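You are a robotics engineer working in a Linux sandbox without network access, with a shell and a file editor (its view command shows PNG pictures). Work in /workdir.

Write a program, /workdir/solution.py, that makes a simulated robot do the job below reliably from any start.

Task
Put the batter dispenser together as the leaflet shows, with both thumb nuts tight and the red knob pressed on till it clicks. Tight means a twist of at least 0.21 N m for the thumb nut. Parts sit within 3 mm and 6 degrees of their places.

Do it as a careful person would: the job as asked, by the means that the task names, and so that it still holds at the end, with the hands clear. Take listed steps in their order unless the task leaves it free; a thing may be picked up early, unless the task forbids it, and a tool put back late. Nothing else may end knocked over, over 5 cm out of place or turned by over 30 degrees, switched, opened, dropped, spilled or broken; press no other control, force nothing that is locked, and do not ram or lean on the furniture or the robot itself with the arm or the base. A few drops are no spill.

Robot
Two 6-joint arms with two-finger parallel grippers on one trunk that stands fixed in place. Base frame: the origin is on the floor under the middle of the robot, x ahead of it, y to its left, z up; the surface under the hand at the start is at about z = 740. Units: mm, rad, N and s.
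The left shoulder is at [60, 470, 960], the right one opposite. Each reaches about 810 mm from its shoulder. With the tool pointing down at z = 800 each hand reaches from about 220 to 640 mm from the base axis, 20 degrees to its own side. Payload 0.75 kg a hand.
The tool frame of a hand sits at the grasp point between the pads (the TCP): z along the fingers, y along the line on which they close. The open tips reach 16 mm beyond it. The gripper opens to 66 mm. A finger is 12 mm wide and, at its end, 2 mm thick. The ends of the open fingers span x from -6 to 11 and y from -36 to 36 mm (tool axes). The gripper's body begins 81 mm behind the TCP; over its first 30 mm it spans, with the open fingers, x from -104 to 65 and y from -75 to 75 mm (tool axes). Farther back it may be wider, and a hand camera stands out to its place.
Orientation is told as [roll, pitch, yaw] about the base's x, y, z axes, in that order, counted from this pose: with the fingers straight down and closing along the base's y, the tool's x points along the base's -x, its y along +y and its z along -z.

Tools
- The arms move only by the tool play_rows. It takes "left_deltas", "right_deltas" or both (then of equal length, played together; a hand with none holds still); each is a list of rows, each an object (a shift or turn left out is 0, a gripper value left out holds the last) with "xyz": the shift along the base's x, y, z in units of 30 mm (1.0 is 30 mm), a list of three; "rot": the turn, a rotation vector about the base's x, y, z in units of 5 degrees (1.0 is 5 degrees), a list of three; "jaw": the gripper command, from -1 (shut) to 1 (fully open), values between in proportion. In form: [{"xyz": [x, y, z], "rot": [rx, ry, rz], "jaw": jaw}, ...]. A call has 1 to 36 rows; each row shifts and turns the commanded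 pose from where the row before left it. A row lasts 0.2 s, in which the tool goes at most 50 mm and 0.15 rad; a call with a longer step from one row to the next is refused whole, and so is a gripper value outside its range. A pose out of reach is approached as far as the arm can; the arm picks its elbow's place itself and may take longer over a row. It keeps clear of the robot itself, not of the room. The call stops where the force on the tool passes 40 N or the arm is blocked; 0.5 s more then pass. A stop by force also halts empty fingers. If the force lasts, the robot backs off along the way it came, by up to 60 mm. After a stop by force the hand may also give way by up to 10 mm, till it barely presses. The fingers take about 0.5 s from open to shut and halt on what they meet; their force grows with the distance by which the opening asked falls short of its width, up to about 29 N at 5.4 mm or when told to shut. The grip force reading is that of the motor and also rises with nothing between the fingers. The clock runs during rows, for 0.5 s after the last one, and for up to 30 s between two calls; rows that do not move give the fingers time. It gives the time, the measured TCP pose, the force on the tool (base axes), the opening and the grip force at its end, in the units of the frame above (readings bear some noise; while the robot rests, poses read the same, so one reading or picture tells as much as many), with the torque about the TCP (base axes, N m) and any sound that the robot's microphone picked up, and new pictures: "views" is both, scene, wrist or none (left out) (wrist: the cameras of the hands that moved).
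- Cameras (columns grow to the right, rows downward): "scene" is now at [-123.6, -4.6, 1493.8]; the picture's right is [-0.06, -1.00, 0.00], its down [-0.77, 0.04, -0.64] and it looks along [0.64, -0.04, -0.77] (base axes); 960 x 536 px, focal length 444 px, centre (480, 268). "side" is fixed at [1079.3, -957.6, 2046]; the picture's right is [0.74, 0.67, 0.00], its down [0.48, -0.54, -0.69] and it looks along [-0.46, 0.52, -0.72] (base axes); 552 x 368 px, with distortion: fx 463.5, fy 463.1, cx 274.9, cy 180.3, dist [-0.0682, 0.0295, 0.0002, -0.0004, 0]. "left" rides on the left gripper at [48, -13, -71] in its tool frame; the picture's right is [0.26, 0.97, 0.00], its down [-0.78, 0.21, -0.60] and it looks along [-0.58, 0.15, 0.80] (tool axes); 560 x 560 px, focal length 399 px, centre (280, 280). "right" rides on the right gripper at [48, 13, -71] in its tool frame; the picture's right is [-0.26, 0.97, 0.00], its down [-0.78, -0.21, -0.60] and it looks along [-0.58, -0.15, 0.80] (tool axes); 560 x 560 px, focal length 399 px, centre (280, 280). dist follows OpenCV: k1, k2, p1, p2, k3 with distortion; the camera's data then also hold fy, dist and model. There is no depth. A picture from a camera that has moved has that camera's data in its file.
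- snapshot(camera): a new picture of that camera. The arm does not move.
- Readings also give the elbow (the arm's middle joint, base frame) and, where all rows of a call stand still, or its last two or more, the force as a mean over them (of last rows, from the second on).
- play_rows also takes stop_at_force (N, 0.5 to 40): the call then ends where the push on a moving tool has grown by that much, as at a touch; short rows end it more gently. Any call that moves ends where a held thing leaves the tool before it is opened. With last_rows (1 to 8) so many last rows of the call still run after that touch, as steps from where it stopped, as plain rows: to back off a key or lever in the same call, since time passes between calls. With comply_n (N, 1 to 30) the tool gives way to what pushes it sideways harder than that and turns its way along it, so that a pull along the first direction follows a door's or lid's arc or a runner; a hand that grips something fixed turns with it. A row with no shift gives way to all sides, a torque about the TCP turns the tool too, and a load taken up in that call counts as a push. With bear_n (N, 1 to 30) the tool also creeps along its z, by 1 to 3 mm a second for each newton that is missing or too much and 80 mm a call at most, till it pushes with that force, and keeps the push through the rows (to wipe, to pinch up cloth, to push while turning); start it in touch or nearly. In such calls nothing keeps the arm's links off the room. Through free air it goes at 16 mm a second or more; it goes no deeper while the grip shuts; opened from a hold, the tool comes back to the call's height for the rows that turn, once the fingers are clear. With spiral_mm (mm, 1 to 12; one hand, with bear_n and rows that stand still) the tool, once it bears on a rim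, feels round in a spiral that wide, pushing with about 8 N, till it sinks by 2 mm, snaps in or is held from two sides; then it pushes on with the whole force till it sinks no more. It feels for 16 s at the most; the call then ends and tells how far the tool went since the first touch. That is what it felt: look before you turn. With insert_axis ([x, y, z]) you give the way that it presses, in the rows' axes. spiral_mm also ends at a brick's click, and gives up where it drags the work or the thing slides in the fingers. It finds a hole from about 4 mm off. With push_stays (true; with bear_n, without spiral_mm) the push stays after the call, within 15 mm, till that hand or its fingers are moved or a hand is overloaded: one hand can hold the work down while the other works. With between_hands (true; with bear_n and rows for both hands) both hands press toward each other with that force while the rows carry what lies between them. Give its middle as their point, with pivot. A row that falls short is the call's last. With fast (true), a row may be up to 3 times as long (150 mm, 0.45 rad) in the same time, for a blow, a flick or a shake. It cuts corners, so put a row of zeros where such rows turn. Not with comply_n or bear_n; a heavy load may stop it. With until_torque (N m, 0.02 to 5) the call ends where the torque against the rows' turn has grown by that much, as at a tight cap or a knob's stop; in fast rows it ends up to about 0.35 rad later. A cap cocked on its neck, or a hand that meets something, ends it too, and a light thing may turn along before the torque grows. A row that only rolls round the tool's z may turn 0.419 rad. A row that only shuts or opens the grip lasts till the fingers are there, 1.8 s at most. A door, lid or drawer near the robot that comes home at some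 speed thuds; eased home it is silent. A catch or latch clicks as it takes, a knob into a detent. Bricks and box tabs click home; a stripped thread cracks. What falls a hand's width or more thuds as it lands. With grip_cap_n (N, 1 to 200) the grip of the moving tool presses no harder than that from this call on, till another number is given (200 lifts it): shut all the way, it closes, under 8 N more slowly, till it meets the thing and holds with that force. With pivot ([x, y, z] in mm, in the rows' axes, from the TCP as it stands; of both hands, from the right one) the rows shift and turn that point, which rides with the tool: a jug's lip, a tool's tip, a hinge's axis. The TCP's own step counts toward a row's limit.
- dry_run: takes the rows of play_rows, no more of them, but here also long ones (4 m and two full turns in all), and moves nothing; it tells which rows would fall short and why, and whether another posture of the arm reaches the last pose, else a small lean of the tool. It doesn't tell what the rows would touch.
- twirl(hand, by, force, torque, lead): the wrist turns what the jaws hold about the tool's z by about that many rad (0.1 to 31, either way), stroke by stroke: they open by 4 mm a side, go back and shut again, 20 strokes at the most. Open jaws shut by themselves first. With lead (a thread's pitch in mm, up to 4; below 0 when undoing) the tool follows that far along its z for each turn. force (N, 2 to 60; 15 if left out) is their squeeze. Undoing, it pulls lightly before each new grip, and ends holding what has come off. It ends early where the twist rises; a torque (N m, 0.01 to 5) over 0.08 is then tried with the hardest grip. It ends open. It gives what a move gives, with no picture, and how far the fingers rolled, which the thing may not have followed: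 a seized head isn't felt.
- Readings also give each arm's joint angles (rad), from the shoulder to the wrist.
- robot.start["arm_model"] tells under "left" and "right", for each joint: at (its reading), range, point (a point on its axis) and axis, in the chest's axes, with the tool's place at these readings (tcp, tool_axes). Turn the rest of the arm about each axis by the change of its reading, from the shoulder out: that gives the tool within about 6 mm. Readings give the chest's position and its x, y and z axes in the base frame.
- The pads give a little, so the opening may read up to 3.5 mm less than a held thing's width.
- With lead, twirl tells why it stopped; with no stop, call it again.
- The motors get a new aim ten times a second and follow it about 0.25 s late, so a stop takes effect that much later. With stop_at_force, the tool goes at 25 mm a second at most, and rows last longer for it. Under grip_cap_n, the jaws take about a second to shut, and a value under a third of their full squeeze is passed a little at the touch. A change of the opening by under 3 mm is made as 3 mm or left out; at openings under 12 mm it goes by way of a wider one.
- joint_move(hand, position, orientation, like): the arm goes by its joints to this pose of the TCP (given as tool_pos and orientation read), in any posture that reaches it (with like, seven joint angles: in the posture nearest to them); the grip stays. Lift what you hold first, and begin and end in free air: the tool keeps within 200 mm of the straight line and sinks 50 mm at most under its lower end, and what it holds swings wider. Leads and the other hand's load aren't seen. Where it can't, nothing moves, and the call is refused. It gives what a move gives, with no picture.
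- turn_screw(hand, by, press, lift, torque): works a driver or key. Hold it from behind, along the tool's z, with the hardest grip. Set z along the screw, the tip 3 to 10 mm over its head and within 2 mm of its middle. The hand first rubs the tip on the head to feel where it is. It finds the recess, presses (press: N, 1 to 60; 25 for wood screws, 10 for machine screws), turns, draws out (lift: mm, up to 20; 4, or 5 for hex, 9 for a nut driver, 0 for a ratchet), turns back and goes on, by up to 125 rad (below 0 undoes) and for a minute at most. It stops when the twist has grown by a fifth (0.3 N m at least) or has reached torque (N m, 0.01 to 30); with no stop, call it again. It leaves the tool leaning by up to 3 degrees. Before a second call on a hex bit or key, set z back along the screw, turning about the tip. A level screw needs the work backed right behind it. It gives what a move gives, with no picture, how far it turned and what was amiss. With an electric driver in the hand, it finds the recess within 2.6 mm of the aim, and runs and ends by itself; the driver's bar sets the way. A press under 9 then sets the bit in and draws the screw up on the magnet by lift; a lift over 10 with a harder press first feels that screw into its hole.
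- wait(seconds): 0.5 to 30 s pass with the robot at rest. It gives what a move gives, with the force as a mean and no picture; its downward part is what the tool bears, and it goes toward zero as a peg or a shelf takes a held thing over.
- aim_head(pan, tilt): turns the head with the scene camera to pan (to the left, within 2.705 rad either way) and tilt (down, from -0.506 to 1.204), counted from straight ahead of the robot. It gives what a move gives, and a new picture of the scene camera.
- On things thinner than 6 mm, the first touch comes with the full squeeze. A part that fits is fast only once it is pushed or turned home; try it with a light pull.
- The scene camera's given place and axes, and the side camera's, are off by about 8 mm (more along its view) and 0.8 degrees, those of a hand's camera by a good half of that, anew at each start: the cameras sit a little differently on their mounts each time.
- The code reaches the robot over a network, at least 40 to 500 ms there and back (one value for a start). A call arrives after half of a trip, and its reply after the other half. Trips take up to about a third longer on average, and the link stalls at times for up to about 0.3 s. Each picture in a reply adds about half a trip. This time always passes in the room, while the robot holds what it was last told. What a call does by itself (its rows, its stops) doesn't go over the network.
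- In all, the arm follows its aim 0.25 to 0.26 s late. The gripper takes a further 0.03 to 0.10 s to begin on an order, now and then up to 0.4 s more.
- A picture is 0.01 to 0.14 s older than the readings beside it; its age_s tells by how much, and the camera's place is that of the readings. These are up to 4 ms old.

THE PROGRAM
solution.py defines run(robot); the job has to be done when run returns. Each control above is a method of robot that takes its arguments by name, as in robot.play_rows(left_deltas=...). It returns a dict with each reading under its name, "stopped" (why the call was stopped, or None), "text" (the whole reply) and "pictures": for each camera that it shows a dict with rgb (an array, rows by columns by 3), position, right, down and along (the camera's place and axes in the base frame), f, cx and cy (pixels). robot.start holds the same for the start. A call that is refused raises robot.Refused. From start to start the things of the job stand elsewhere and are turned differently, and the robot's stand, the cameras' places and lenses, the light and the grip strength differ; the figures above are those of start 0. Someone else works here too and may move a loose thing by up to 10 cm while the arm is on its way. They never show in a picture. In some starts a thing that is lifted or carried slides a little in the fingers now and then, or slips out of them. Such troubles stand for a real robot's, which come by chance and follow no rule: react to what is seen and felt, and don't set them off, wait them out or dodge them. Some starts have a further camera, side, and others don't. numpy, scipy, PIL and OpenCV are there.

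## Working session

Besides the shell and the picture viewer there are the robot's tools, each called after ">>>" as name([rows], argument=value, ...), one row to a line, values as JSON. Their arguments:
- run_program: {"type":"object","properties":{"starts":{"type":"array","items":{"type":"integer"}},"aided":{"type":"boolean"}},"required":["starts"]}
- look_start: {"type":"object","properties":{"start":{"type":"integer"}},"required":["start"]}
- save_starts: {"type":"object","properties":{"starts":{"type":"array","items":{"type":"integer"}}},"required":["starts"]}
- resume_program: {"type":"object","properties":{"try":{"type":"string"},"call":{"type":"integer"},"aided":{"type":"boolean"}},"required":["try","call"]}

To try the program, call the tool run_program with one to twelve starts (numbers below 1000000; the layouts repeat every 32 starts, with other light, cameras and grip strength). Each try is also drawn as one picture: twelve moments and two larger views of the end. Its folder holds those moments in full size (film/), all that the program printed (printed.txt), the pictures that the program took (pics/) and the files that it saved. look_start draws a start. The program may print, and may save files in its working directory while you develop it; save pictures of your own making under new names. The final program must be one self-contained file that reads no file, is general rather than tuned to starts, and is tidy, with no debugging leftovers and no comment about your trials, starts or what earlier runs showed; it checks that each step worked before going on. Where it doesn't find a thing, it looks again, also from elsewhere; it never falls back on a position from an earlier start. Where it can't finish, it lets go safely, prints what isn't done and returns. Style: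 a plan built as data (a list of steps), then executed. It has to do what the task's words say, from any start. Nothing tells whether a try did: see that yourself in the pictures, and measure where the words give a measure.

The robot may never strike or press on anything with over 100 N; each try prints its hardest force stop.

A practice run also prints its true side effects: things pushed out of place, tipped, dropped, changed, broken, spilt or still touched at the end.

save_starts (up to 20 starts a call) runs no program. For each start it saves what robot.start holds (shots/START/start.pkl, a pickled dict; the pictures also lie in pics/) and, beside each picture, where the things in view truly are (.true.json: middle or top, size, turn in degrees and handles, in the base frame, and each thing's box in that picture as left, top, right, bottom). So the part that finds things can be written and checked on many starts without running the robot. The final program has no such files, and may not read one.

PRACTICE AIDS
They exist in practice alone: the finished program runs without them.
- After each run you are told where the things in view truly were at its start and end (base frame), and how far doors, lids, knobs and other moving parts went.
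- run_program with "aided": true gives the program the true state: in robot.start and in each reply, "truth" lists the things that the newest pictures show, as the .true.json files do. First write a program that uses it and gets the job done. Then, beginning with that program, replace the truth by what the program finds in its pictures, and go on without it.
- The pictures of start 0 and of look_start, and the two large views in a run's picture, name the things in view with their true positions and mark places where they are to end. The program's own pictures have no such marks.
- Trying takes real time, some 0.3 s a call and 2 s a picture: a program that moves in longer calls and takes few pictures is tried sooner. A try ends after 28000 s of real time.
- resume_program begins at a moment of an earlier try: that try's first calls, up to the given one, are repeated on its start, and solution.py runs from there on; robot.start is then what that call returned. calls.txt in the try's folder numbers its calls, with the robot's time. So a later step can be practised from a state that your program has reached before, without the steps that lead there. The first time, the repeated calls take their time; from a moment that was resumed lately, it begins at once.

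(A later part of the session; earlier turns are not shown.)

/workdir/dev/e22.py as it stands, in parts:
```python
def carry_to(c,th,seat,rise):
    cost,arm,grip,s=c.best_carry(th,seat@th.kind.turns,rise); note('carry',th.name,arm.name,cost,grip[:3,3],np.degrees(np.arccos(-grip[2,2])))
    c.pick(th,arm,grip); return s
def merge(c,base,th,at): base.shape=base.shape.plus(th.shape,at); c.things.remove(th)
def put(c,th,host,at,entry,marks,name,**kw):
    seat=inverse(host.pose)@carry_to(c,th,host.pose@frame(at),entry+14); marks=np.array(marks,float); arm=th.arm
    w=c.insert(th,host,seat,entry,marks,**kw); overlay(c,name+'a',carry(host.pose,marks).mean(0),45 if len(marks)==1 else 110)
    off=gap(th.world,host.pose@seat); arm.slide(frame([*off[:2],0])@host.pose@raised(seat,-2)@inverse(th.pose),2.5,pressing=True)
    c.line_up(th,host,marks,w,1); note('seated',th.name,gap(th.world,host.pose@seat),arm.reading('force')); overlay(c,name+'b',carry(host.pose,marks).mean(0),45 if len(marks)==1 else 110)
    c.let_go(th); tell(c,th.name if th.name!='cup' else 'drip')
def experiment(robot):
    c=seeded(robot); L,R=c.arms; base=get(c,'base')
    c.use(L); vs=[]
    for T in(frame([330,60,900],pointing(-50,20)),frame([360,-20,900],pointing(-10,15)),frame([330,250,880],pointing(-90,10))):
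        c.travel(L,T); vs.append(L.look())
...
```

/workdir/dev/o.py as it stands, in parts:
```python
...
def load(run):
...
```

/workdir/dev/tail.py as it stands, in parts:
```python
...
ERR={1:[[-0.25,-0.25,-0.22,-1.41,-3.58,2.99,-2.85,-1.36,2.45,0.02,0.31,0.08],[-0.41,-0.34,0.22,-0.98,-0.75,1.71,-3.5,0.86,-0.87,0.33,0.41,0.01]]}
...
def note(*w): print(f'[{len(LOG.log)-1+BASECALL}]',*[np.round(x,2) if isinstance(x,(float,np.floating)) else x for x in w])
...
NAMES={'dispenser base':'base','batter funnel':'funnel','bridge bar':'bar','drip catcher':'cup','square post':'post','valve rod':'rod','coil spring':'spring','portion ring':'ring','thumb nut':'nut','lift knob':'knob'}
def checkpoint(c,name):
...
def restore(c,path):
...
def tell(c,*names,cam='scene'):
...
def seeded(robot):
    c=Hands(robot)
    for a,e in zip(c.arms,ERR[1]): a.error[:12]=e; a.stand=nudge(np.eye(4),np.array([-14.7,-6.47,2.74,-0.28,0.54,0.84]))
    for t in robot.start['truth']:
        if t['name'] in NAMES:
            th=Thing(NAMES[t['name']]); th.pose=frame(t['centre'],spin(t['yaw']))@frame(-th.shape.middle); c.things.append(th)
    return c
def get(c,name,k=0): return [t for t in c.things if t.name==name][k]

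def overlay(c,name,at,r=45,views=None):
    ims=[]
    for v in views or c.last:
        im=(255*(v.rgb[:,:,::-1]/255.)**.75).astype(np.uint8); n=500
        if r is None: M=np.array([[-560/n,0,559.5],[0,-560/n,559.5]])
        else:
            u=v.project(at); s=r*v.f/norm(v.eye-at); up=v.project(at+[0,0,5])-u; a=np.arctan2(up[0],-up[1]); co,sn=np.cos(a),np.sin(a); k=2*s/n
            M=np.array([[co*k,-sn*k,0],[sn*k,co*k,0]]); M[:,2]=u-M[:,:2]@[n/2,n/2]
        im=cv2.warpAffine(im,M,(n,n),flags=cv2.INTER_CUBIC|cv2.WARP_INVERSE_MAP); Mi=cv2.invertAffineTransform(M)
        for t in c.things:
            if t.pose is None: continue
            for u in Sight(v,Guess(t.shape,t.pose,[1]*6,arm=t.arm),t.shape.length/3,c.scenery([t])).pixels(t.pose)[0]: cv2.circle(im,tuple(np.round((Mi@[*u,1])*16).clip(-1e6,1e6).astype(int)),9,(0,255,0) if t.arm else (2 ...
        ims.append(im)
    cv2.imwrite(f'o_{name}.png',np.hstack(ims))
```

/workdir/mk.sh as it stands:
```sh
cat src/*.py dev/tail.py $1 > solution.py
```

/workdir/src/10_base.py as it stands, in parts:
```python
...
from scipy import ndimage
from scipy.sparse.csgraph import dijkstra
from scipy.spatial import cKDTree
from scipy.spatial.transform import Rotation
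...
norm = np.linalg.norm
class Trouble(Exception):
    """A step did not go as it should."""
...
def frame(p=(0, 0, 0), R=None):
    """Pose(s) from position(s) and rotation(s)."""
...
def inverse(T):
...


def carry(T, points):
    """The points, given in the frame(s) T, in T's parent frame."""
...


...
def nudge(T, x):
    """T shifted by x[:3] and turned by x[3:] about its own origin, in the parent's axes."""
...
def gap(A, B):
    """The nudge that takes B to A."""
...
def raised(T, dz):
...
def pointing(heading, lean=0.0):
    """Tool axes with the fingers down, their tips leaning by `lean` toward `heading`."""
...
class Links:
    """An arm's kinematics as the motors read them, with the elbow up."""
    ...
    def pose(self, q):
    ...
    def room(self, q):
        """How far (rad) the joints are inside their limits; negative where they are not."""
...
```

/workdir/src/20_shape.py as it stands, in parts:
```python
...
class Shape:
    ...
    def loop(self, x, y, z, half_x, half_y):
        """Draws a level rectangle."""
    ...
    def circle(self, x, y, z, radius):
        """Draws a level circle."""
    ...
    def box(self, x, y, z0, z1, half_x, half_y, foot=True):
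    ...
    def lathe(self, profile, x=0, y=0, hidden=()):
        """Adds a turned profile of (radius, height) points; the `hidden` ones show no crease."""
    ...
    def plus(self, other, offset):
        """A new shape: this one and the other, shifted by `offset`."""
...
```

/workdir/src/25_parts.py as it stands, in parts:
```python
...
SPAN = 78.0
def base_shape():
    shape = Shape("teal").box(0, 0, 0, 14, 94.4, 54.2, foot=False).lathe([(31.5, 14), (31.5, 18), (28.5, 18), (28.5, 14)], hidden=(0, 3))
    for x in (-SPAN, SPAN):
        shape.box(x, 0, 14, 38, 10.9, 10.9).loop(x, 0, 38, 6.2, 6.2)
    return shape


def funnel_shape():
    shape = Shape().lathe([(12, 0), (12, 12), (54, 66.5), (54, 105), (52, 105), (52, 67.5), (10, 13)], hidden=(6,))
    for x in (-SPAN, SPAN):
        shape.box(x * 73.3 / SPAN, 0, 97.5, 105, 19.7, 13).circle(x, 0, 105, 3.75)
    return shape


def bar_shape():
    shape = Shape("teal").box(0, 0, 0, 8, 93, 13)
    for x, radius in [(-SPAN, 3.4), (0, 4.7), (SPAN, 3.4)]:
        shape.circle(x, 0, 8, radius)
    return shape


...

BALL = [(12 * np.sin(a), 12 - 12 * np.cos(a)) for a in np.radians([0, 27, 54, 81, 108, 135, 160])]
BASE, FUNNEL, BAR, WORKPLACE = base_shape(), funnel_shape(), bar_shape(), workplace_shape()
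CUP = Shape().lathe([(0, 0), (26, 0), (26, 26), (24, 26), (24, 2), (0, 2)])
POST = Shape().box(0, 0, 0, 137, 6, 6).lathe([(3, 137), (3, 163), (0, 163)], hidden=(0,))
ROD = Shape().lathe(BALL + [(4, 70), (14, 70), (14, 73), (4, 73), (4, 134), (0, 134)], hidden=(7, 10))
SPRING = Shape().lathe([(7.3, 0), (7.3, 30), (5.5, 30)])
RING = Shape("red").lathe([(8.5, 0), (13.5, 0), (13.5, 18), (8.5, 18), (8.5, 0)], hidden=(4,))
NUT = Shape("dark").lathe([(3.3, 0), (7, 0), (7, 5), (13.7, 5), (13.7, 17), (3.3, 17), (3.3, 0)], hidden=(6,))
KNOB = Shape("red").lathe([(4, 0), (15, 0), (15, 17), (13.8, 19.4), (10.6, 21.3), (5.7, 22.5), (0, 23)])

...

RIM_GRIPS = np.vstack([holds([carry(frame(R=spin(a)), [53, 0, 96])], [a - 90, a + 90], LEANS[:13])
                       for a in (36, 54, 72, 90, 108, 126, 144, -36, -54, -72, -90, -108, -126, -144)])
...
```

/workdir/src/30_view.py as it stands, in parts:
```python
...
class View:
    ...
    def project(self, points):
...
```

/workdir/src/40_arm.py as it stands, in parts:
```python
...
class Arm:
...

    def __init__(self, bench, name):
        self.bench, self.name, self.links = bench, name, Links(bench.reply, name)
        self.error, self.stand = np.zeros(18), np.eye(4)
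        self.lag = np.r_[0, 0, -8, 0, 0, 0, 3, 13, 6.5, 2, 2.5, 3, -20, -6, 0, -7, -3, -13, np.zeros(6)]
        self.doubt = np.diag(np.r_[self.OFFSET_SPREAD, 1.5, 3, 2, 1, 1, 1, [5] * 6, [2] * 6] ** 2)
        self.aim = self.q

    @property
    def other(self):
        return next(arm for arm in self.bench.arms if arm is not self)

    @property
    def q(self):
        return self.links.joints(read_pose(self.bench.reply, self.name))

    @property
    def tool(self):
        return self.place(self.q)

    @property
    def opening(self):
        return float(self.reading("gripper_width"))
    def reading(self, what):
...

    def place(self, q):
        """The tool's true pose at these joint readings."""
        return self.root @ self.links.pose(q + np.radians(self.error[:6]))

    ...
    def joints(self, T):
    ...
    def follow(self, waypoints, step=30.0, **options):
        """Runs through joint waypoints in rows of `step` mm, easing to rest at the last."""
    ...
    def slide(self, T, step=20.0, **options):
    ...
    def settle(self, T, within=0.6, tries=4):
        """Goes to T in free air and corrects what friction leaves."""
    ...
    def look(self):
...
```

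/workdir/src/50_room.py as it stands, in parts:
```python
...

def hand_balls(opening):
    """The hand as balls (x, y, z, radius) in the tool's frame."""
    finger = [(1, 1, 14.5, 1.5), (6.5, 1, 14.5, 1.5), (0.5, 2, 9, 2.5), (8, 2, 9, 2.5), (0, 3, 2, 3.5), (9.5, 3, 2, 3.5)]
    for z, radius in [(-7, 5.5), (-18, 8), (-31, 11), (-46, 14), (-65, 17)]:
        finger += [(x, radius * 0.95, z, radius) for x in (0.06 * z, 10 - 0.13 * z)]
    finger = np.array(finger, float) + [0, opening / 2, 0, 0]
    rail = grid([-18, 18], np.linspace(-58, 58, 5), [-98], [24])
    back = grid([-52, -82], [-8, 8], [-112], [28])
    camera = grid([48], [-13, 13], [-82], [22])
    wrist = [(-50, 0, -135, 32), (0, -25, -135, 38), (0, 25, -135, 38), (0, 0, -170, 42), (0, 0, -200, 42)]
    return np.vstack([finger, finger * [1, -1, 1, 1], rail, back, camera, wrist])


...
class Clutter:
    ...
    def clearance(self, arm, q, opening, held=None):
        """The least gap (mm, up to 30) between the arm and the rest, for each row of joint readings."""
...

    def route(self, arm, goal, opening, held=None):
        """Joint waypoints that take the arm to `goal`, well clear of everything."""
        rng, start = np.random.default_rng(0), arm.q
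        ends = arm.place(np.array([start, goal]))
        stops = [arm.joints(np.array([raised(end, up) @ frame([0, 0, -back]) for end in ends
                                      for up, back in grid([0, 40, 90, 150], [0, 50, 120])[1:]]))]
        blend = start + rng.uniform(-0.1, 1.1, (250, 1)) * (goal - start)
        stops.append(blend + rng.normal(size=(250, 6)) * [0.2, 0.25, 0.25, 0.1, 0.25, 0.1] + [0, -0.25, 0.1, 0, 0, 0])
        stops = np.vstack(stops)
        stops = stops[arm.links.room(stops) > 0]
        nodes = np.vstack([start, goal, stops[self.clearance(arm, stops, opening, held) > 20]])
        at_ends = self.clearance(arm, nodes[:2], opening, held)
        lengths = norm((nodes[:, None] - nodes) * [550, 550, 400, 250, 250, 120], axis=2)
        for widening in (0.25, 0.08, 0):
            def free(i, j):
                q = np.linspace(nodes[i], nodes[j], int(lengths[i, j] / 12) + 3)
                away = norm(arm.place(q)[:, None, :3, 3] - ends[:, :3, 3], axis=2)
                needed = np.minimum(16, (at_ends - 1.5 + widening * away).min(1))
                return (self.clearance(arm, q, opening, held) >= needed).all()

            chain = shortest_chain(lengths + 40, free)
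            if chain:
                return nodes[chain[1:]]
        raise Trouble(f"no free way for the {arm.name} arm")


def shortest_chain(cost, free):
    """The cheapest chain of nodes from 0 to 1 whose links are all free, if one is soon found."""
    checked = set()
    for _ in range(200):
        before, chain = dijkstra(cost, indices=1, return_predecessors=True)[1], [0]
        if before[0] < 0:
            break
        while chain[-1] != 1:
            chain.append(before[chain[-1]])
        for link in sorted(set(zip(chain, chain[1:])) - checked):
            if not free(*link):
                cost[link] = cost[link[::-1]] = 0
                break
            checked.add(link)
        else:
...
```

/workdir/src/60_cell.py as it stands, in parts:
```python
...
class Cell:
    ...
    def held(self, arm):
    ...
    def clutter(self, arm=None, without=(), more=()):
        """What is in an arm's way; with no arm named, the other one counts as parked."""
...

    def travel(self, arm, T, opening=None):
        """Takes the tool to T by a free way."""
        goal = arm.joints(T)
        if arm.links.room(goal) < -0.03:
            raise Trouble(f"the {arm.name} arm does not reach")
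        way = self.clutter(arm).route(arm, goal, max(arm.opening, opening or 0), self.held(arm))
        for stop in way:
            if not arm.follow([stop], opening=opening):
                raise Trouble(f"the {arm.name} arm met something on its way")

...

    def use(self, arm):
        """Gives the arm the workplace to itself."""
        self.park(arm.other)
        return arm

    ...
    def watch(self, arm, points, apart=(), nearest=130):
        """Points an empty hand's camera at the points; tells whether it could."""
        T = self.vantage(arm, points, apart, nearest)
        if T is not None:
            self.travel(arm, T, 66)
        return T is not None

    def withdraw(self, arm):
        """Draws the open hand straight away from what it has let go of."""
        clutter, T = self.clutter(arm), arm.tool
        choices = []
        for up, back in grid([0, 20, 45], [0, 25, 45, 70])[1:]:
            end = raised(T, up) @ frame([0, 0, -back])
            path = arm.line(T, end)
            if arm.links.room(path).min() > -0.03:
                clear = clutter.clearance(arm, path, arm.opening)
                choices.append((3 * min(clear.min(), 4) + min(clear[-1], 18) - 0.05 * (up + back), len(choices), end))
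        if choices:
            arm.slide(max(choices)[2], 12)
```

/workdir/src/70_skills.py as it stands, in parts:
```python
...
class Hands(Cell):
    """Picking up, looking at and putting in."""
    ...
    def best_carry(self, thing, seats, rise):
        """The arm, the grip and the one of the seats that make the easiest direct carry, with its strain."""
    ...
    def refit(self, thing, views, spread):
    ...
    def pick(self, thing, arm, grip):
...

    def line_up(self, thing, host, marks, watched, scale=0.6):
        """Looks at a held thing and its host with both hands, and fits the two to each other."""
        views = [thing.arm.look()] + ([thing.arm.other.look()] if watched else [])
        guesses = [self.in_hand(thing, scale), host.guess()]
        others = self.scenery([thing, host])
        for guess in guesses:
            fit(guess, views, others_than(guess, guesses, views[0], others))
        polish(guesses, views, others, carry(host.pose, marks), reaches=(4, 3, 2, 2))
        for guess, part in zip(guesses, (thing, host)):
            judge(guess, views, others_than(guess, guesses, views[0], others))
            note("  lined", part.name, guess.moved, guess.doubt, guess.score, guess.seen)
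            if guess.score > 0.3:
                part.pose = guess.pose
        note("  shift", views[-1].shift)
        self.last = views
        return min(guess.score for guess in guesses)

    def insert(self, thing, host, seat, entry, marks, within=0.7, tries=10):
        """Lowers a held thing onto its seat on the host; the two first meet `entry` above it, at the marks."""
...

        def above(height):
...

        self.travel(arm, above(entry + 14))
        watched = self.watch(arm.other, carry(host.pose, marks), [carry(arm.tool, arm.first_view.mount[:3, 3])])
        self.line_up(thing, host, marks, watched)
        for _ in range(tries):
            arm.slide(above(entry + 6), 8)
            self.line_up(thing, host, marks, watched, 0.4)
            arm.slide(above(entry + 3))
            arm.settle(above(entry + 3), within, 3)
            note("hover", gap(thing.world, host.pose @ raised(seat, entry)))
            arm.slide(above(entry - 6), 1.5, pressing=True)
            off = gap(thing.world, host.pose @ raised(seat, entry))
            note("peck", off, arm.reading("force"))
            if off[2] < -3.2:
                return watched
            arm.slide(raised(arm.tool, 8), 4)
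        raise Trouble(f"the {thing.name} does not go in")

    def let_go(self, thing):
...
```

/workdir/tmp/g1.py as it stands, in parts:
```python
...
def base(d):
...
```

View /workdir/tmp/m.png

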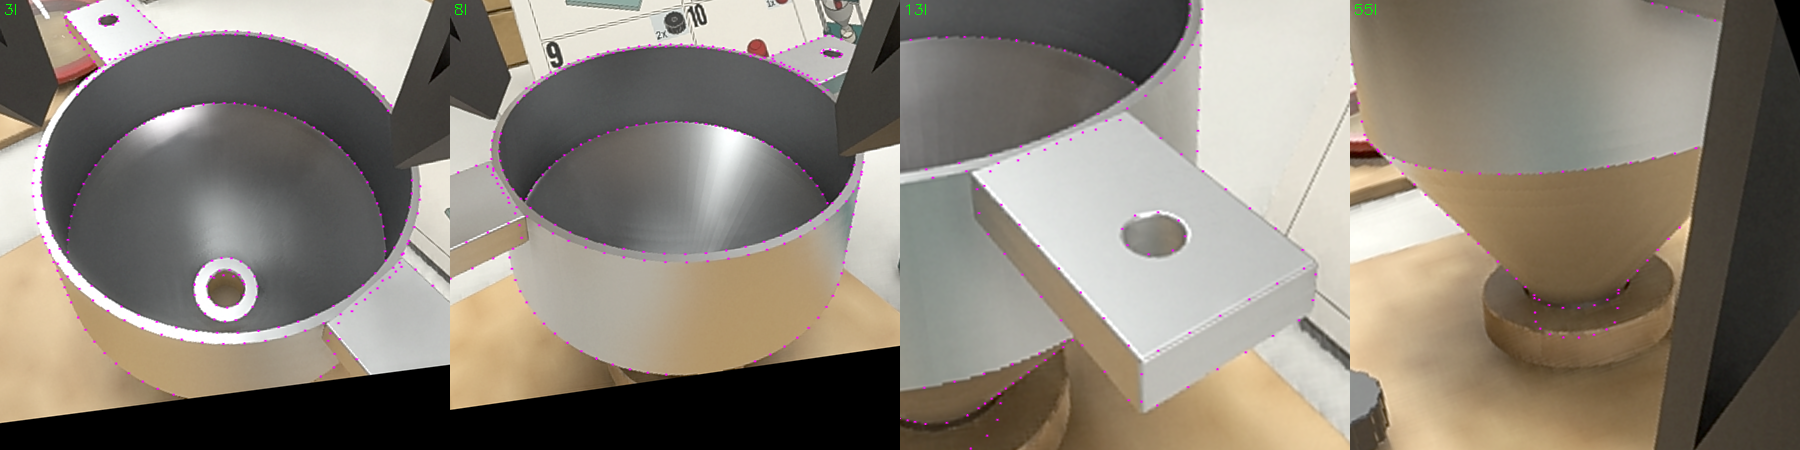

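```bash
cd /workdir && python3 - <<'E'
p='/workdir/src/25_parts.py'; s=open(p).read()
def rep(a,b):
    global s
    assert a in s,a
    s=s.replace(a,b)
rep("[(31.5, 14), (31.5, 18), (28.5, 18), (28.5, 14)]","[(31, 14), (31, 18.2), (27.6, 18.2), (27.6, 14)]")
rep("shape.box(x, 0, 14, 38, 10.9, 10.9).loop(x, 0, 38, 6.2, 6.2)","shape.box(x, 0, 14, 37.8, 11, 11).loop(x, 0, 37.8, 6.25, 6.25)")
rep("[(12, 0), (12, 12), (54, 66.5), (54, 105), (52, 105), (52, 67.5), (10, 13)], hidden=(6,))","[(11.5, 0), (11.5, 10), (55.3, 67.8), (55.3, 105), (53, 105), (53, 68), (13.1, 13.7), (7.9, 13.7)])")
rep("shape.box(x * 73.3 / SPAN, 0, 97.5, 105, 19.7, 13).circle(x, 0, 105, 3.75)","shape.box(x * 73.5 / SPAN, 0, 97, 105, 19.5, 12.75).circle(x, 0, 105, 3.85)")
rep("[(-SPAN, 3.4), (0, 4.7), (SPAN, 3.4)]","[(-SPAN, 3.6), (0, 4.85), (SPAN, 3.6)]")
rep("BALL = [(12 * np.sin(a), 12 - 12 * np.cos(a)) for a in np.radians([0, 27, 54, 81, 108, 135, 160])]","PLUG = [(0, 0), (4.8, 1.2), (8.6, 4.4), (10.5, 9), (10.7, 15), (9, 19.5), (4, 26.3)]")
rep("[(0, 0), (26, 0), (26, 26), (24, 26), (24, 2), (0, 2)]","[(0, 0.4), (26, 0.4), (26, 25.7), (23.1, 25.7), (23.1, 4.5), (0, 4.5)]")
rep("box(0, 0, 0, 137, 6, 6).lathe([(3, 137), (3, 163), (0, 163)], hidden=(0,))","box(0, 0, 0, 137, 5.95, 5.95).lathe([(2.9, 137), (2.9, 161.8), (2, 163), (0, 163)], hidden=(1,))")
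rep("BALL + [(4, 70), (14, 70), (14, 73), (4, 73), (4, 134), (0, 134)], hidden=(7, 10)","PLUG + [(4, 68.5), (13.7, 68.5), (13.7, 72.3), (4, 72.3), (4, 132.5), (2.5, 134), (0, 134)], hidden=(7,)")
rep("[(7.3, 0), (7.3, 30), (5.5, 30)]","[(6.9, 0.5), (6.9, 29.5), (5.3, 29.5)]")
rep("[(8.5, 0), (13.5, 0), (13.5, 18), (8.5, 18), (8.5, 0)]","[(8.3, 0.3), (13.3, 0.3), (13.3, 17.7), (8.3, 17.7), (8.3, 0.3)]")
rep("(7, 5), (13.7, 5), (13.7, 17)","(7, 5.8), (13.7, 5.8), (13.7, 17)")
rep("[(4, 0), (15, 0), (15, 17), (13.8, 19.4), (10.6, 21.3), (5.7, 22.5), (0, 23)]","[(4, 0.3), (14.8, 0.3), (14.8, 16.6), (14.2, 18.2), (12.4, 19.9), (8.7, 21.9), (4, 22.8), (0, 23)]")
rep("[53, 0, 96]","[54.2, 0, 96]")
open(p,'w').write(s)

p='/workdir/src/60_cell.py'; s=open(p).read()
rep("        if T is not None:\n            self.travel(arm, T, 66)","        if T is not None and (norm(gap(T, arm.tool)) > 7 or arm.opening < 60):\n            self.travel(arm, T, 66)")
open(p,'w').write(s)

p='/workdir/src/70_skills.py'; s=open(p).read()
rep("def line_up(self, thing, host, marks, watched, scale=0.6):","def line_up(self, thing, host, marks, scale=0.6):")
rep('''        views = [thing.arm.look()] + ([thing.arm.other.look()] if watched else [])
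''','''        views, helper = [thing.arm.look()], thing.arm.other
        for mark in sorted(carry(host.pose, marks), key=lambda mark: norm(mark - helper.tool[:3, 3])):
            if self.watch(helper, mark[None], [views[0].eye]):
                views.append(helper.look())
''')
rep('''        watched = self.watch(arm.other, carry(host.pose, marks), [carry(arm.tool, arm.first_view.mount[:3, 3])])
        self.line_up(thing, host, marks, watched)
        for _ in range(tries):
            arm.slide(above(entry + 6), 8)
            self.line_up(thing, host, marks, watched, 0.4)
''','''        for _ in range(tries):
            for _ in range(3):
                before = above(entry)
                self.line_up(thing, host, marks)
                arm.slide(above(entry + 7), 8)
                if norm(gap(above(entry), before)) < 2:
                    break
''')
rep("arm.slide(above(entry - 6), 1.5, pressing=True)","arm.slide(above(entry - 5), 1.5, pressing=True)")
rep("if off[2] < -3.2:\n                return watched","if off[2] < -min(2.6, 0.4 * entry):\n                return")
rep("above(entry + 14)","above(entry + 12)")
open(p,'w').write(s)
p='/workdir/dev/tail.py'; s=open(p).read()
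rep("    for a,e in zip(c.arms,ERR[1]): a.error[:12]=e; a.stand=nudge(np.eye(4),np.array([-14.7,-6.47,2.74,-0.28,0.54,0.84]))","    for a,(e,s) in zip(c.arms,pickle.load(open('/workdir/tmp/cal1.pkl','rb'))): a.error,a.stand=e,s")
rep("for v in views or c.last:","for v in views or c.last:\n        if at is not None and np.ndim(at)==2: ats=at\n        if 'ats' in locals(): at=min(ats,key=lambda p:norm(v.project(p)-[280,170]))")
s+='''
def carry_to(c,th,seat,rise):
    cost,arm,grip,s=c.best_carry(th,seat@th.kind.turns,rise); note('carry',th.name,arm.name,cost,grip[:3,3],np.degrees(np.arccos(-grip[2,2])))
    c.pick(th,arm,grip); return s
def merge(c,base,th,at): base.shape=base.shape.plus(th.shape,at); c.things.remove(th)
TN={v:k for k,v in NAMES.items()}
def put(c,th,host,at,entry,marks,name,press=2,**kw):
    seat=inverse(host.pose)@carry_to(c,th,host.pose@frame(at),entry+12); marks=np.array(marks,float); arm=th.arm
    try: c.insert(th,host,seat,entry,marks,**kw)
    finally: overlay(c,name+'a',carry(host.pose,marks),35)
    off=gap(th.world,host.pose@raised(seat,entry-5)); arm.slide(frame([*off[:2],0])@host.pose@raised(seat,-press)@inverse(th.pose),2.5,pressing=True)
    c.line_up(th,host,marks,1); note('seated',th.name,gap(th.world,host.pose@seat),arm.reading('force')); overlay(c,name+'b',carry(host.pose,marks),35)
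    c.let_go(th); tell(c,TN[th.name],'rod')
'''
open(p,'w').write(s)
E
cat > dev/e24.py <<'E'
def experiment(robot):
    c=seeded(robot); L,R=c.arms; base=get(c,'base')
    c.use(L); vs=[]
    for T in(frame([330,60,900],pointing(-50,20)),frame([360,-20,900],pointing(-10,15)),frame([330,250,880],pointing(-90,10))):
        c.travel(L,T); vs.append(L.look())
    c.refit(base,vs[:2],[2,2,1,.3,.3,2]); cup=get(c,'cup'); c.refit(cup,vs[2:],[3,3,2,12,12,1]); cup.views=vs[2:]
    put(c,cup,base,(0,0,14),4,[(0,0,18)],'cup',within=1); merge(c,base,cup,(0,0,14))
    for k,x in((0,-78),(1,78)):
        p=get(c,'post'); put(c,p,base,(x,0,14),24,[(x,0,38)],f'post{k}'); merge(c,base,p,(x,0,14))
    checkpoint(c,'posts')
    f=get(c,'funnel'); put(c,f,base,(0,0,54),26,[(-78,0,177),(78,0,177)],'funnel',tries=4); merge(c,base,f,(0,0,54))
    checkpoint(c,'funnel')
    r=get(c,'rod'); seat=carry_to(c,r,base.pose@frame([0,0,60]),112); arm=r.arm
    c.travel(arm,raised(seat,112)@inverse(r.pose)); c.line_up(r,base,np.array([(0,0,185.)])); overlay(c,'roda',carry(base.pose,(0,0,185)),35)
    arm.slide(raised(seat,20)@inverse(r.pose),8); arm.settle(raised(seat,15)@inverse(r.pose),1)
    checkpoint(c,'rod')
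    for h in (8,4,0,-4,-8):
        arm.slide(raised(seat,h)@inverse(r.pose),2,pressing=True); note(h,gap(r.world,seat)); tell(c,'rod')
    c.let_go(r); tell(c,'rod'); robot.wait(seconds=3); tell(c,'rod')
    c.watch(arm,carry(base.pose,[(0,0,150)])); overlay(c,'rodb',carry(base.pose,(0,0,150)),70,[arm.look()])
    checkpoint(c,'rodin')
E
sh mk.sh dev/e24.py
```

```text
(no output)
```

>>> run_program(starts=[1], aided=true)

```text
start 1: the program ran to its end; ended at 278 s after 132 calls; force stops 0; side effects: batter funnel is still touched; picture: runs/025_start1/film.png
truly, at the start (base frame, mm): dispenser base middle [423.0, -20.0, 759.0], turned -88.0 degrees; drip catcher middle [309.0, 282.0, 758.0], turned 113.0 degrees; square post middle [530.0, -195.0, 829.0], turned -90.0 degrees; square post middle [530.0, -270.0, 829.0], turned -90.0 degrees; batter funnel middle [505.0, 185.0, 800.0], turned -90.0 degrees; valve rod middle [435.0, -270.0, 815.0], turned -90.0 degrees; coil spring middle [456.0, -226.0, 763.0], turned -14.0 degrees; portion ring middle [540.0, -151.0, 757.0], turned -80.0 degrees; bridge bar middle [311.0, -28.0, 754.0], turned -92.0 degrees; thumb nut middle [255.0, -57.0, 748.0], turned -75.0 degrees; thumb nut middle [335.0, 147.0, 756.0], turned 78.0 degrees; lift knob middle [254.0, -176.0, 751.0], turned 4.0 degrees
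truly, at the end (base frame, mm): dispenser base middle [423.0, -20.0, 759.0], turned -88.0 degrees; drip catcher middle [423.0, -21.0, 767.0], turned -27.0 degrees; square post middle [420.0, 57.0, 836.0], turned 3.0 degrees; square post middle [426.0, -99.0, 835.0], turned -87.0 degrees; batter funnel middle [422.0, -21.0, 876.0], turned -87.0 degrees; valve rod middle [435.0, -270.0, 815.0], turned -90.0 degrees; coil spring middle [456.0, -226.0, 763.0], turned -14.0 degrees; portion ring middle [540.0, -151.0, 757.0], turned -80.0 degrees; bridge bar middle [311.0, -28.0, 754.0], turned -92.0 degrees; thumb nut middle [255.0, -57.0, 748.0], turned -75.0 degrees; thumb nut middle [335.0, 147.0, 756.0], turned 78.0 degrees; lift knob middle [254.0, -176.0, 751.0], turned 4.0 degrees; batter dispenser leaflet middle [691.0, -25.0, 873.0], turned -90.0 degrees; number ball middle [315.0, 365.0, 762.0], turned -90.0 degrees; number ball middle [370.0, 392.0, 762.0], turned -90.0 degrees; number ball middle [315.0, 420.0, 762.0], turned -90.0 degrees
  0.03  0.2 ]
[100] peck [-0.04 -0.2  -5.78 -0.05  0.03 -0.12] [2.4 2.1 0.1]
[103]   lined post [ 0.13 -0.1  -0.09  0.31 -0.33 -0.05] [0.8  0.37 1.25 0.57 1.25 1.01] 0.69 176
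[103]   lined base [ 0.   -0.41 -0.08 -0.   -0.02  0.02] [0.32 0.21 0.48 0.14 0.14 0.23] 0.75 236
[103]   shift [-0.09 -0.39  0.2  -0.05  0.04 -0.04]
[103] seated post [ 0.14  0.01  1.61 -0.21 -0.39 -0.06] [3.7 2.7 4.2]
   TRUE square post [420.0, 57.0, 836.0] 3.0 0 [754.0, 917.0]
   TRUE square post [426.0, -99.0, 835.0] -87.0 0 [754.0, 917.0]
   TRUE valve rod [435.0, -270.0, 815.0] -90.0 0 [748.0, 882.0]
CHECKPOINT posts 106
[106] carry funnel left 0.78 [-14.32 -52.34 104.57] 10.0
[110] refit funnel [ 0.88  0.52  0.28  0.04 -0.12 -0.01] [0.21 0.37 0.51 0.24 0.28 0.63] 0.81
[113] gripped funnel 3.2 [ 0.65  0.57  1.55 -0.14 -0.04 -0.02] [ 0.41 -1.39  0.1  -0.21 -0.36 -0.1 ]
[115] held funnel [ 0.95 -1.32  1.13  0.   -3.24 -4.35] [1.75 0.49 1.28 0.36 0.34 1.9 ] 0.62
[125]   lined funnel [ 0.06 -0.27 -1.24  0.53 -0.26 -0.43] [0.44 0.32 0.52 0.23 0.19 0.36] 0.68 384
[125]   lined base [0.14 0.15 0.03 0.01 0.01 0.09] [0.49 0.42 0.47 0.12 0.14 0.26] 0.76 240
[125]   shift [-0.29 -0.04 -0.76 -0.13  0.08 -0.01]
[127] hover [-0.14 -0.39  2.32 -0.02 -0.02 -0.35]
[128] peck [ 0.66 -0.71 -2.22 -0.2  -0.19 -0.19] [ 1.2 -2.5 -2. ]
Traceback (most recent call last):
  File "solution.py", line 1223, in run
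    try: experiment(LOG)
         ~~~~~~~~~~^^^^^
  File "solution.py", line 1291, in experiment
    f=get(c,'funnel'); put(c,f,base,(0,0,54),26,[(-78,0,177),(78,0,177)],'funnel',tries=4); merge(c,base,f,(0,0,54))
                       ~~~^^^^^^^^^^^^^^^^^^^^^^^^^^^^^^^^^^^^^^^^^^^^^^^^^^^^^^^^^^^^^^^^
  File "solution.py", line 1276, in put
    try: c.insert(th,host,seat,entry,marks,**kw)
         ~~~~~~~~^^^^^^^^^^^^^^^^^^^^^^^^^^^^^^^
  File "solution.py", line 1182, in insert
    self.line_up(thing, host, marks)
    ~~~~~~~~~~~~^^^^^^^^^^^^^^^^^^^^
  File "solution.py", line 1155, in line_up
    if self.watch(helper, mark[None], [views[0].eye]):
       ~~~~~~~~~~^^^^^^^^^^^^^^^^^^^^^^^^^^^^^^^^^^^^
  File "solution.py", line 1074, in watch
    self.travel(arm, T, 66)
    ~~~~~~~~~~~^^^^^^^^^^^^
  File "solution.py", line 1010, in travel
    way = self.clutter(arm).route(arm, goal, max(arm.opening, opening or 0), self.held(arm))
  File "solution.py", line 959, in route
    raise Trouble(f"no free way for the {arm.name} arm")
<run_path>.Trouble: no free way for the right arm

calls 132 cpu 59
```

```bash
cd /workdir && python3 - <<'E'
def rep(a,b):
    global s
    assert a in s,a
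    s=s.replace(a,b)
p='/workdir/src/50_room.py'; s=open(p).read()
s=s[:s.index("    def route(")]+'''    def route(self, arm, goal, opening, held=None):
        """Joint waypoints that take the arm to `goal`, well clear of everything; None if there are none.

        A tree of free moves is grown from either end until the two meet.
        """
        rng, roots = np.random.default_rng(0), np.array([arm.q, goal])
        ends, at_ends = arm.place(roots), self.clearance(arm, roots, opening, held)
        anchors = np.vstack([roots, arm.joints(arm.rest)])

        def reach(a, b, widening):
            """How far the arm is free from a toward b."""
            q = np.linspace(a, b, int(norm((b - a) * LEVERS) / 10) + 3)
            away = norm(arm.place(q)[:, None, :3, 3] - ends[:, :3, 3], axis=2)
            tight = self.clearance(arm, q, opening, held) < np.minimum(16, (at_ends - 1.5 + widening * away).min(1))
            return q[max(tight.argmax() - 2, 0)] if tight.any() else b

        def grow(tree, toward, widening):
            chain = min(tree, key=lambda chain: norm((chain[-1] - toward) * LEVERS) + 30 * len(chain))
            end = reach(chain[-1], toward, widening)
            if end is toward or norm((end - chain[-1]) * LEVERS) > 15:
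                tree.append(chain + [end])
                return tree[-1]
            return None

        trees = [[[root]] for root in roots]
        aims = [(0, goal)] + [(k, arm.joints(raised(ends[k], up) @ frame([0, 0, -back]))) for up, back in RETREATS for k in (0, 1)]
        for attempt in range(500):
            widening = 0.25 if attempt < 80 else 0.08 if attempt < 200 else 0
            if attempt < len(aims):
                k, aim = aims[attempt]
            else:
                k, aim = attempt % 2, rng.dirichlet([0.5, 0.5, 0.4]) @ anchors + rng.normal([0, -0.2, 0.1, 0, 0, 0], 0.25)
                aim = np.clip(aim, Links.LOW + 0.05, Links.HIGH - 0.05)
            one = arm.links.room(aim) > -0.04 and grow(trees[k], aim, widening)
            two = one and grow(trees[1 - k], one[-1], widening)
            if two and two[-1] is one[-1]:
                way = (one + two[-2::-1])[::1 - 2 * k]
                kept = [0]
                while kept[-1] < len(way) - 1:
                    kept.append(next(j for j in range(len(way) - 1, kept[-1], -1)
                                     if j == kept[-1] + 1 or reach(way[kept[-1]], way[j], widening) is way[j]))
                return [way[i] for i in kept[1:]]
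        return None
'''
rep("def hand_balls(","LEVERS = np.array([550, 550, 400, 250, 250, 120])\nRETREATS = [(40, 0), (20, 50), (90, 0), (60, 60), (150, 0), (0, 110), (120, 100)]\n\n\ndef hand_balls(")
open(p,'w').write(s)
p='/workdir/src/10_base.py'; s=open(p).read()
rep("from scipy.sparse.csgraph import dijkstra\n","")
open(p,'w').write(s)
p='/workdir/src/40_arm.py'; s=open(p).read()
rep('''    def place(self, q):''','''    @property
    def rest(self):
        """Where the tool waits, out of the other arm's way."""
        side = np.sign(self.links.shoulder[1])
        return self.stand @ frame([290, 410 * side, 1030], pointing(-15 * side, 10))

    def place(self, q):''')
open(p,'w').write(s)
p='/workdir/src/60_cell.py'; s=open(p).read()
a=s.index("    def travel("); b=s.index("    def use(")
s=s[:a]+'''    def way_to(self, arm, T, opening=None):
        goal = arm.joints(T)
        if arm.links.room(goal) < -0.03:
            return None
        return self.clutter(arm).route(arm, goal, max(arm.opening, opening or 0), self.held(arm))

    def travel(self, arm, T, opening=None, way=None):
        """Takes the tool to T by a free way."""
        way = way or self.way_to(arm, T, opening)
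        if way is None:
            raise Trouble(f"the {arm.name} arm has no free way")
        for stop in way:
            if not arm.follow([stop], opening=opening):
                raise Trouble(f"the {arm.name} arm met something on its way")

    def park(self, arm):
        if norm(gap(arm.tool, arm.rest)[:3]) > 30:
            self.travel(arm, arm.rest)

'''+s[b:]
a=s.index("        if T is not None and (norm"); b=s.index("    def withdraw(")
s=s[:a]+'''        if T is None or (norm(gap(T, arm.tool)) < 7 and arm.opening > 60):
            return T is not None
        way = self.way_to(arm, T, 66)
        if way:
            self.travel(arm, T, 66, way)
        return bool(way)

'''+s[b:]
open(p,'w').write(s)
p='/workdir/src/70_skills.py'; s=open(p).read()
a=s.index("            arm.slide(above(entry - 5)"); b=s.index("            arm.slide(raised(arm.tool, 8), 4)")
s=s[:a]+'''            for depth, needed in [(5, 0.8), (9, 4.2)][:1 + (entry > 6)]:
                arm.slide(above(entry - depth), 1.5, pressing=True)
                off = gap(thing.world, host.pose @ raised(seat, entry))
                note("peck", off, arm.reading("force"))
                if -off[2] < needed:
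                    break
            else:
                return
'''+s[b:]
open(p,'w').write(s)
E
cat > dev/e25.py <<'E'
def experiment(robot):
    c=Hands(robot); restore(c,'/workdir/runs/025_start1/cp_posts.pkl'); L,R=c.arms; base=get(c,'base')
E
sed -n '/f=get(c,.funnel.)/,$p' dev/e24.py >> dev/e25.py; sh mk.sh dev/e25.py
```

```text
(no output)
```

>>> resume_program(try="025_start1", call=106, aided=true)

```text
start 1: the program ran to its end; ended at 381 s after 74 calls; force stops 0; side effects: none; picture: runs/026_start1/film.png
truly, at the start (base frame, mm): dispenser base middle [423.0, -20.0, 759.0], turned -88.0 degrees; drip catcher middle [309.0, 282.0, 758.0], turned 113.0 degrees; square post middle [530.0, -195.0, 829.0], turned -90.0 degrees; square post middle [530.0, -270.0, 829.0], turned -90.0 degrees; batter funnel middle [505.0, 185.0, 800.0], turned -90.0 degrees; valve rod middle [435.0, -270.0, 815.0], turned -90.0 degrees; coil spring middle [456.0, -226.0, 763.0], turned -14.0 degrees; portion ring middle [540.0, -151.0, 757.0], turned -80.0 degrees; bridge bar middle [311.0, -28.0, 754.0], turned -92.0 degrees; thumb nut middle [255.0, -57.0, 748.0], turned -75.0 degrees; thumb nut middle [335.0, 147.0, 756.0], turned 78.0 degrees; lift knob middle [254.0, -176.0, 751.0], turned 4.0 degrees
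truly, at the end (base frame, mm): dispenser base middle [423.0, -20.0, 759.0], turned -88.0 degrees; drip catcher middle [423.0, -21.0, 767.0], turned -27.0 degrees; square post middle [420.0, 57.0, 835.0], turned 2.0 degrees; square post middle [427.0, -98.0, 835.0], turned -88.0 degrees; batter funnel middle [423.0, -21.0, 846.0], turned -87.0 degrees; valve rod middle [423.0, -21.0, 863.0], turned -72.0 degrees; coil spring middle [456.0, -226.0, 763.0], turned -14.0 degrees; portion ring middle [540.0, -151.0, 757.0], turned -80.0 degrees; bridge bar middle [311.0, -28.0, 754.0], turned -92.0 degrees; thumb nut middle [255.0, -57.0, 748.0], turned -75.0 degrees; thumb nut middle [335.0, 147.0, 756.0], turned 78.0 degrees; lift knob middle [254.0, -176.0, 751.0], turned 4.0 degrees; batter dispenser leaflet middle [691.0, -25.0, 873.0], turned -90.0 degrees; number ball middle [315.0, 365.0, 762.0], turned -90.0 degrees; number ball middle [370.0, 392.0, 762.0], turned -90.0 degrees; upper globe half middle [510.0, 405.0, 785.0], turned -90.0 degrees
 10.0
[112] refit funnel [ 0.89  0.59  0.34  0.   -0.16  0.09] [0.21 0.38 0.52 0.24 0.28 0.68] 0.8
[117] gripped funnel 3.5 [ 0.4  -0.74  2.84 -0.33 -0.35 -0.11] [-0.31 -0.52  0.01 -0.01 -0.06 -0.22]
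[119] held funnel [ 0.63 -0.51 -0.26  0.61 -2.82 -3.18] [1.76 0.65 1.14 0.44 0.41 1.91] 0.49
[129]   lined funnel [ 0.42 -0.7  -0.01  0.08  0.58  0.84] [0.37 0.34 0.53 0.25 0.2  0.25] 0.69 425
[129]   lined base [0.41 0.34 0.08 0.01 0.02 0.22] [0.5  0.45 0.52 0.13 0.13 0.28] 0.75 272
[129]   shift [ 0.04  0.12 -0.84 -0.1   0.09  0.03]
[133] hover [ 0.21 -0.92  3.52 -0.18  0.02  0.05]
[134] peck [ 1.82 -0.42 -1.62 -0.15 -0.37 -0.17] [ 1.2 -0.9 -4.3]
[135] peck [-0.27  0.05 -7.25 -0.05  0.02 -0.13] [-6.6  9.5 -5.6]
[143]   lined funnel [-0.84 -0.68  0.14 -0.33  0.2  -0.23] [0.34 0.28 0.59 0.23 0.24 0.26] 0.76 329
[143]   lined base [-0.11  0.05  0.22 -0.01  0.01 -0.22] [0.51 0.56 0.58 0.14 0.14 0.27] 0.65 109
[143]   shift [ 0.37 -0.06 -0.38 -0.04 -0.09 -0.04]
[143] seated funnel [ 0.42 -0.45  0.59 -0.03 -0.32  0.39] [ 1.3 -1.5 -1.8]
   TRUE batter funnel [423.0, -21.0, 846.0] -87.0 0 [794.0, 899.0]
   TRUE valve rod [435.0, -270.0, 815.0] -90.0 0 [748.0, 882.0]
CHECKPOINT funnel 146
[146] carry rod right 0.8 [ -0.51   0.89 130.89] 20.0
[149] refit rod [ 0.29  0.59 -0.02 -0.04  0.04 -0.  ] [0.43 0.21 0.83 0.24 0.43 2.  ] 0.79
[153] gripped rod 7.0 [-0.35 -0.68 -1.38 -0.21  0.27  0.34] [ 0.49  0.31  0.21  0.22 -0.14 -0.36]
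[155] held rod [ 0.41  0.26  0.35  0.15 -0.31 -0.08] [0.44 0.23 1.04 0.53 0.45 1.42] 0.81
[160]   lined rod [-0.11 -0.09 -0.22  0.03  0.52 -0.  ] [0.3  0.18 0.51 0.33 0.25 0.85] 0.73 352
[160]   lined base [ 0.22 -0.45  0.12  0.02 -0.01  0.1 ] [0.37 0.48 0.48 0.14 0.14 0.29] 0.68 103
[160]   shift [0.93 0.35 0.12 0.02 0.05 0.1 ]
CHECKPOINT rod 163
[164] 8 [-0.17  0.18  8.62 -0.09  0.07 -0.02]
   TRUE valve rod [423.0, -20.0, 876.0] -73.0 0 [808.0, 943.0]
[166] 4 [-0.67 -0.09  4.42  0.02  0.2  -0.01]
   TRUE valve rod [423.0, -21.0, 871.0] -73.0 0 [804.0, 938.0]
[168] 0 [-0.36 -1.36 -1.97 -0.37  0.18 -0.15]
   TRUE valve rod [423.0, -22.0, 865.0] -73.0 1 [798.0, 933.0]
[170] -4 [-0.59 -1.02 -3.37 -0.21  0.19 -0.1 ]
   TRUE valve rod [423.0, -21.0, 864.0] -73.0 1 [796.0, 931.0]
[172] -8 [ 1.23  0.62 -3.86  0.11 -0.22  0.05]
   TRUE valve rod [424.0, -20.0, 863.0] -72.0 0 [796.0, 930.0]
   TRUE valve rod [423.0, -21.0, 863.0] -72.0 0 [796.0, 930.0]
   TRUE valve rod [423.0, -21.0, 863.0] -72.0 0 [796.0, 930.0]
CHECKPOINT rodin 180
calls 74 cpu 18
```

```bash
cd /workdir && cat > dev/e26.py <<'E'
def experiment(robot):
    c=Hands(robot); restore(c,'/workdir/runs/026_start1/cp_rodin.pkl'); L,R=c.arms; base=get(c,'base'); rod=get(c,'rod')
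    rod.pose=base.pose@frame([0,0,56])
    s=get(c,'spring'); put(c,s,rod,(0,0,72.3),61.7,[(0,0,134)],'spring',press=-1,tries=4); c.things.remove(s); sp=s
    rod.shape=rod.shape.plus(SPRING,(0,0,72.3))
    checkpoint(c,'spring')
    s=get(c,'ring'); put(c,s,rod,(0,0,72.3),61.7,[(0,0,134)],'ring',press=-1,tries=4); merge(c,rod,s,(0,0,72.3))
    checkpoint(c,'ring')
    b=get(c,'bar'); seat=inverse(base.pose)@carry_to(c,b,base.pose@frame([0,0,159]),43); arm=b.arm
    rs=inverse(rod.pose)@frame(carry(rod.pose,(0,0,134))-[0,0,31],(base.pose@seat)[:3,:3])
    c.insert(b,rod,rs,31,np.array([(0,0,134.)]),tries=4); overlay(c,'bara',carry(rod.pose,[(0,0,134)]),35)
    tell(c,'bar','rod'); checkpoint(c,'barrod')
    marks=np.array([(-78,0,177.),(78,0,177)])
    for i in range(3):
        arm.slide(base.pose@raised(seat,22)@inverse(b.pose),2,pressing=True)
        c.line_up(b,base,marks); overlay(c,'barb',carry(base.pose,marks),35)
        arm.settle(base.pose@raised(seat,21)@inverse(b.pose),.7,3); note('hover',gap(b.world,base.pose@raised(seat,18)))
        arm.slide(base.pose@raised(seat,10)@inverse(b.pose),1.5,pressing=True); off=gap(b.world,base.pose@raised(seat,18)); note('peck',off)
        if off[2]<-3.5: break
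    else: return
    arm.slide(base.pose@raised(seat,-3)@inverse(b.pose),2,pressing=True); note('seated',gap(b.world,base.pose@seat)); tell(c,'bar','rod','spring','ring')
    c.let_go(b); tell(c,'bar','rod','spring','ring'); merge(c,base,b,(0,0,159)); checkpoint(c,'bar')
E
sh mk.sh dev/e26.py
```

```text
(no output)
```

>>> resume_program(try="026_start1", call=180, aided=true)

```text
start 1: the program ran to its end; ended at 409 s after 14 calls; force stops 0; side effects: batter spring is still touched; picture: runs/027_start1/film.png
truly, at the start (base frame, mm): dispenser base middle [423.0, -20.0, 759.0], turned -88.0 degrees; drip catcher middle [309.0, 282.0, 758.0], turned 113.0 degrees; square post middle [530.0, -195.0, 829.0], turned -90.0 degrees; square post middle [530.0, -270.0, 829.0], turned -90.0 degrees; batter funnel middle [505.0, 185.0, 800.0], turned -90.0 degrees; valve rod middle [435.0, -270.0, 815.0], turned -90.0 degrees; coil spring middle [456.0, -226.0, 763.0], turned -14.0 degrees; portion ring middle [540.0, -151.0, 757.0], turned -80.0 degrees; bridge bar middle [311.0, -28.0, 754.0], turned -92.0 degrees; thumb nut middle [255.0, -57.0, 748.0], turned -75.0 degrees; thumb nut middle [335.0, 147.0, 756.0], turned 78.0 degrees; lift knob middle [254.0, -176.0, 751.0], turned 4.0 degrees
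truly, at the end (base frame, mm): dispenser base middle [423.0, -20.0, 759.0], turned -87.0 degrees; drip catcher middle [423.0, -21.0, 767.0], turned -27.0 degrees; square post middle [420.0, 57.0, 835.0], turned 3.0 degrees; square post middle [427.0, -98.0, 835.0], turned -87.0 degrees; batter funnel middle [424.0, -20.0, 872.0], turned -85.0 degrees; valve rod middle [424.0, -20.0, 889.0], turned -73.0 degrees; coil spring middle [457.0, -226.0, 795.0], turned -15.0 degrees; portion ring middle [540.0, -151.0, 757.0], turned -80.0 degrees; bridge bar middle [311.0, -28.0, 754.0], turned -92.0 degrees; thumb nut middle [255.0, -57.0, 748.0], turned -75.0 degrees; thumb nut middle [335.0, 147.0, 756.0], turned 78.0 degrees; lift knob middle [254.0, -176.0, 751.0], turned 4.0 degrees; number ball middle [315.0, 420.0, 762.0], turned -90.0 degrees; number ball middle [315.0, 365.0, 762.0], turned -90.0 degrees; number ball middle [315.0, 475.0, 762.0], turned -90.0 degrees; number ball middle [370.0, 392.0, 762.0], turned -90.0 degrees
[182] carry spring right 1.4 [ 1.8   1.8  28.57] 10.0
[186] refit spring [-1.05  0.06 -0.64  0.57 -1.84 -0.  ] [0.41 0.14 0.74 0.48 0.83 2.  ] 0.75
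[192] gripped spring 14.2 [-0.56 -0.24 -0.88  0.05  0.15  0.24] [ 0.3  -0.1   0.3   0.   -0.   -0.12]
[194] held spring [ 0.72  0.09  1.34  0.32 -6.01 -0.04] [0.4  0.25 0.81 0.77 0.61 1.5 ] 0.77
Traceback (most recent call last):
  File "solution.py", line 1294, in put
    try: c.insert(th,host,seat,entry,marks,**kw)
         ~~~~~~~~^^^^^^^^^^^^^^^^^^^^^^^^^^^^^^^
  File "solution.py", line 1193, in insert
    self.travel(arm, above(entry + 12))
    ~~~~~~~~~~~^^^^^^^^^^^^^^^^^^^^^^^^
  File "solution.py", line 1024, in travel
    raise Trouble(f"the {arm.name} arm has no free way")
<run_path>.Trouble: the right arm has no free way

During handling of the above exception, another exception occurred:

Traceback (most recent call last):
  File "solution.py", line 1241, in run
    try: experiment(LOG)
         ~~~~~~~~~~^^^^^
  File "solution.py", line 1302, in experiment
    s=get(c,'spring'); put(c,s,rod,(0,0,72.3),61.7,[(0,0,134)],'spring',press=-1,tries=4); c.things.remove(s); sp=s
                       ~~~^^^^^^^^^^^^^^^^^^^^^^^^^^^^^^^^^^^^^^^^^^^^^^^^^^^^^^^^^^^^^^^
  File "solution.py", line 1295, in put
    finally: overlay(c,name+'a',carry(host.pose,marks),35)
             ~~~~~~~^^^^^^^^^^^^^^^^^^^^^^^^^^^^^^^^^^^^^^
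  File "solution.py", line 1272, in overlay
    for v in views or c.last:
                      ^^^^^^
AttributeError: 'Hands' object has no attribute 'last'

calls 14 cpu 2
```

```bash
cd /workdir && grep -v ^truly runs/027*/printed.txt | cut -c1-130 | grep -v shift | head -60
```

```text
[182] carry spring right 1.4 [ 1.8   1.8  28.57] 10.0
[186] refit spring [-1.05  0.06 -0.64  0.57 -1.84 -0.  ] [0.41 0.14 0.74 0.48 0.83 2.  ] 0.75
[192] gripped spring 14.2 [-0.56 -0.24 -0.88  0.05  0.15  0.24] [ 0.3  -0.1   0.3   0.   -0.   -0.12]
[194] held spring [ 0.72  0.09  1.34  0.32 -6.01 -0.04] [0.4  0.25 0.81 0.77 0.61 1.5 ] 0.77
Traceback (most recent call last):
  File "solution.py", line 1294, in put
    try: c.insert(th,host,seat,entry,marks,**kw)
         ~~~~~~~~^^^^^^^^^^^^^^^^^^^^^^^^^^^^^^^
  File "solution.py", line 1193, in insert
    self.travel(arm, above(entry + 12))
    ~~~~~~~~~~~^^^^^^^^^^^^^^^^^^^^^^^^
  File "solution.py", line 1024, in travel
    raise Trouble(f"the {arm.name} arm has no free way")
<run_path>.Trouble: the right arm has no free way

During handling of the above exception, another exception occurred:

Traceback (most recent call last):
  File "solution.py", line 1241, in run
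    try: experiment(LOG)
         ~~~~~~~~~~^^^^^
  File "solution.py", line 1302, in experiment
    s=get(c,'spring'); put(c,s,rod,(0,0,72.3),61.7,[(0,0,134)],'spring',press=-1,tries=4); c.things.remove(s); sp=s
                       ~~~^^^^^^^^^^^^^^^^^^^^^^^^^^^^^^^^^^^^^^^^^^^^^^^^^^^^^^^^^^^^^^^
  File "solution.py", line 1295, in put
    finally: overlay(c,name+'a',carry(host.pose,marks),35)
             ~~~~~~~^^^^^^^^^^^^^^^^^^^^^^^^^^^^^^^^^^^^^^
  File "solution.py", line 1272, in overlay
    for v in views or c.last:
                      ^^^^^^
AttributeError: 'Hands' object has no attribute 'last'

calls 14 cpu 2
```

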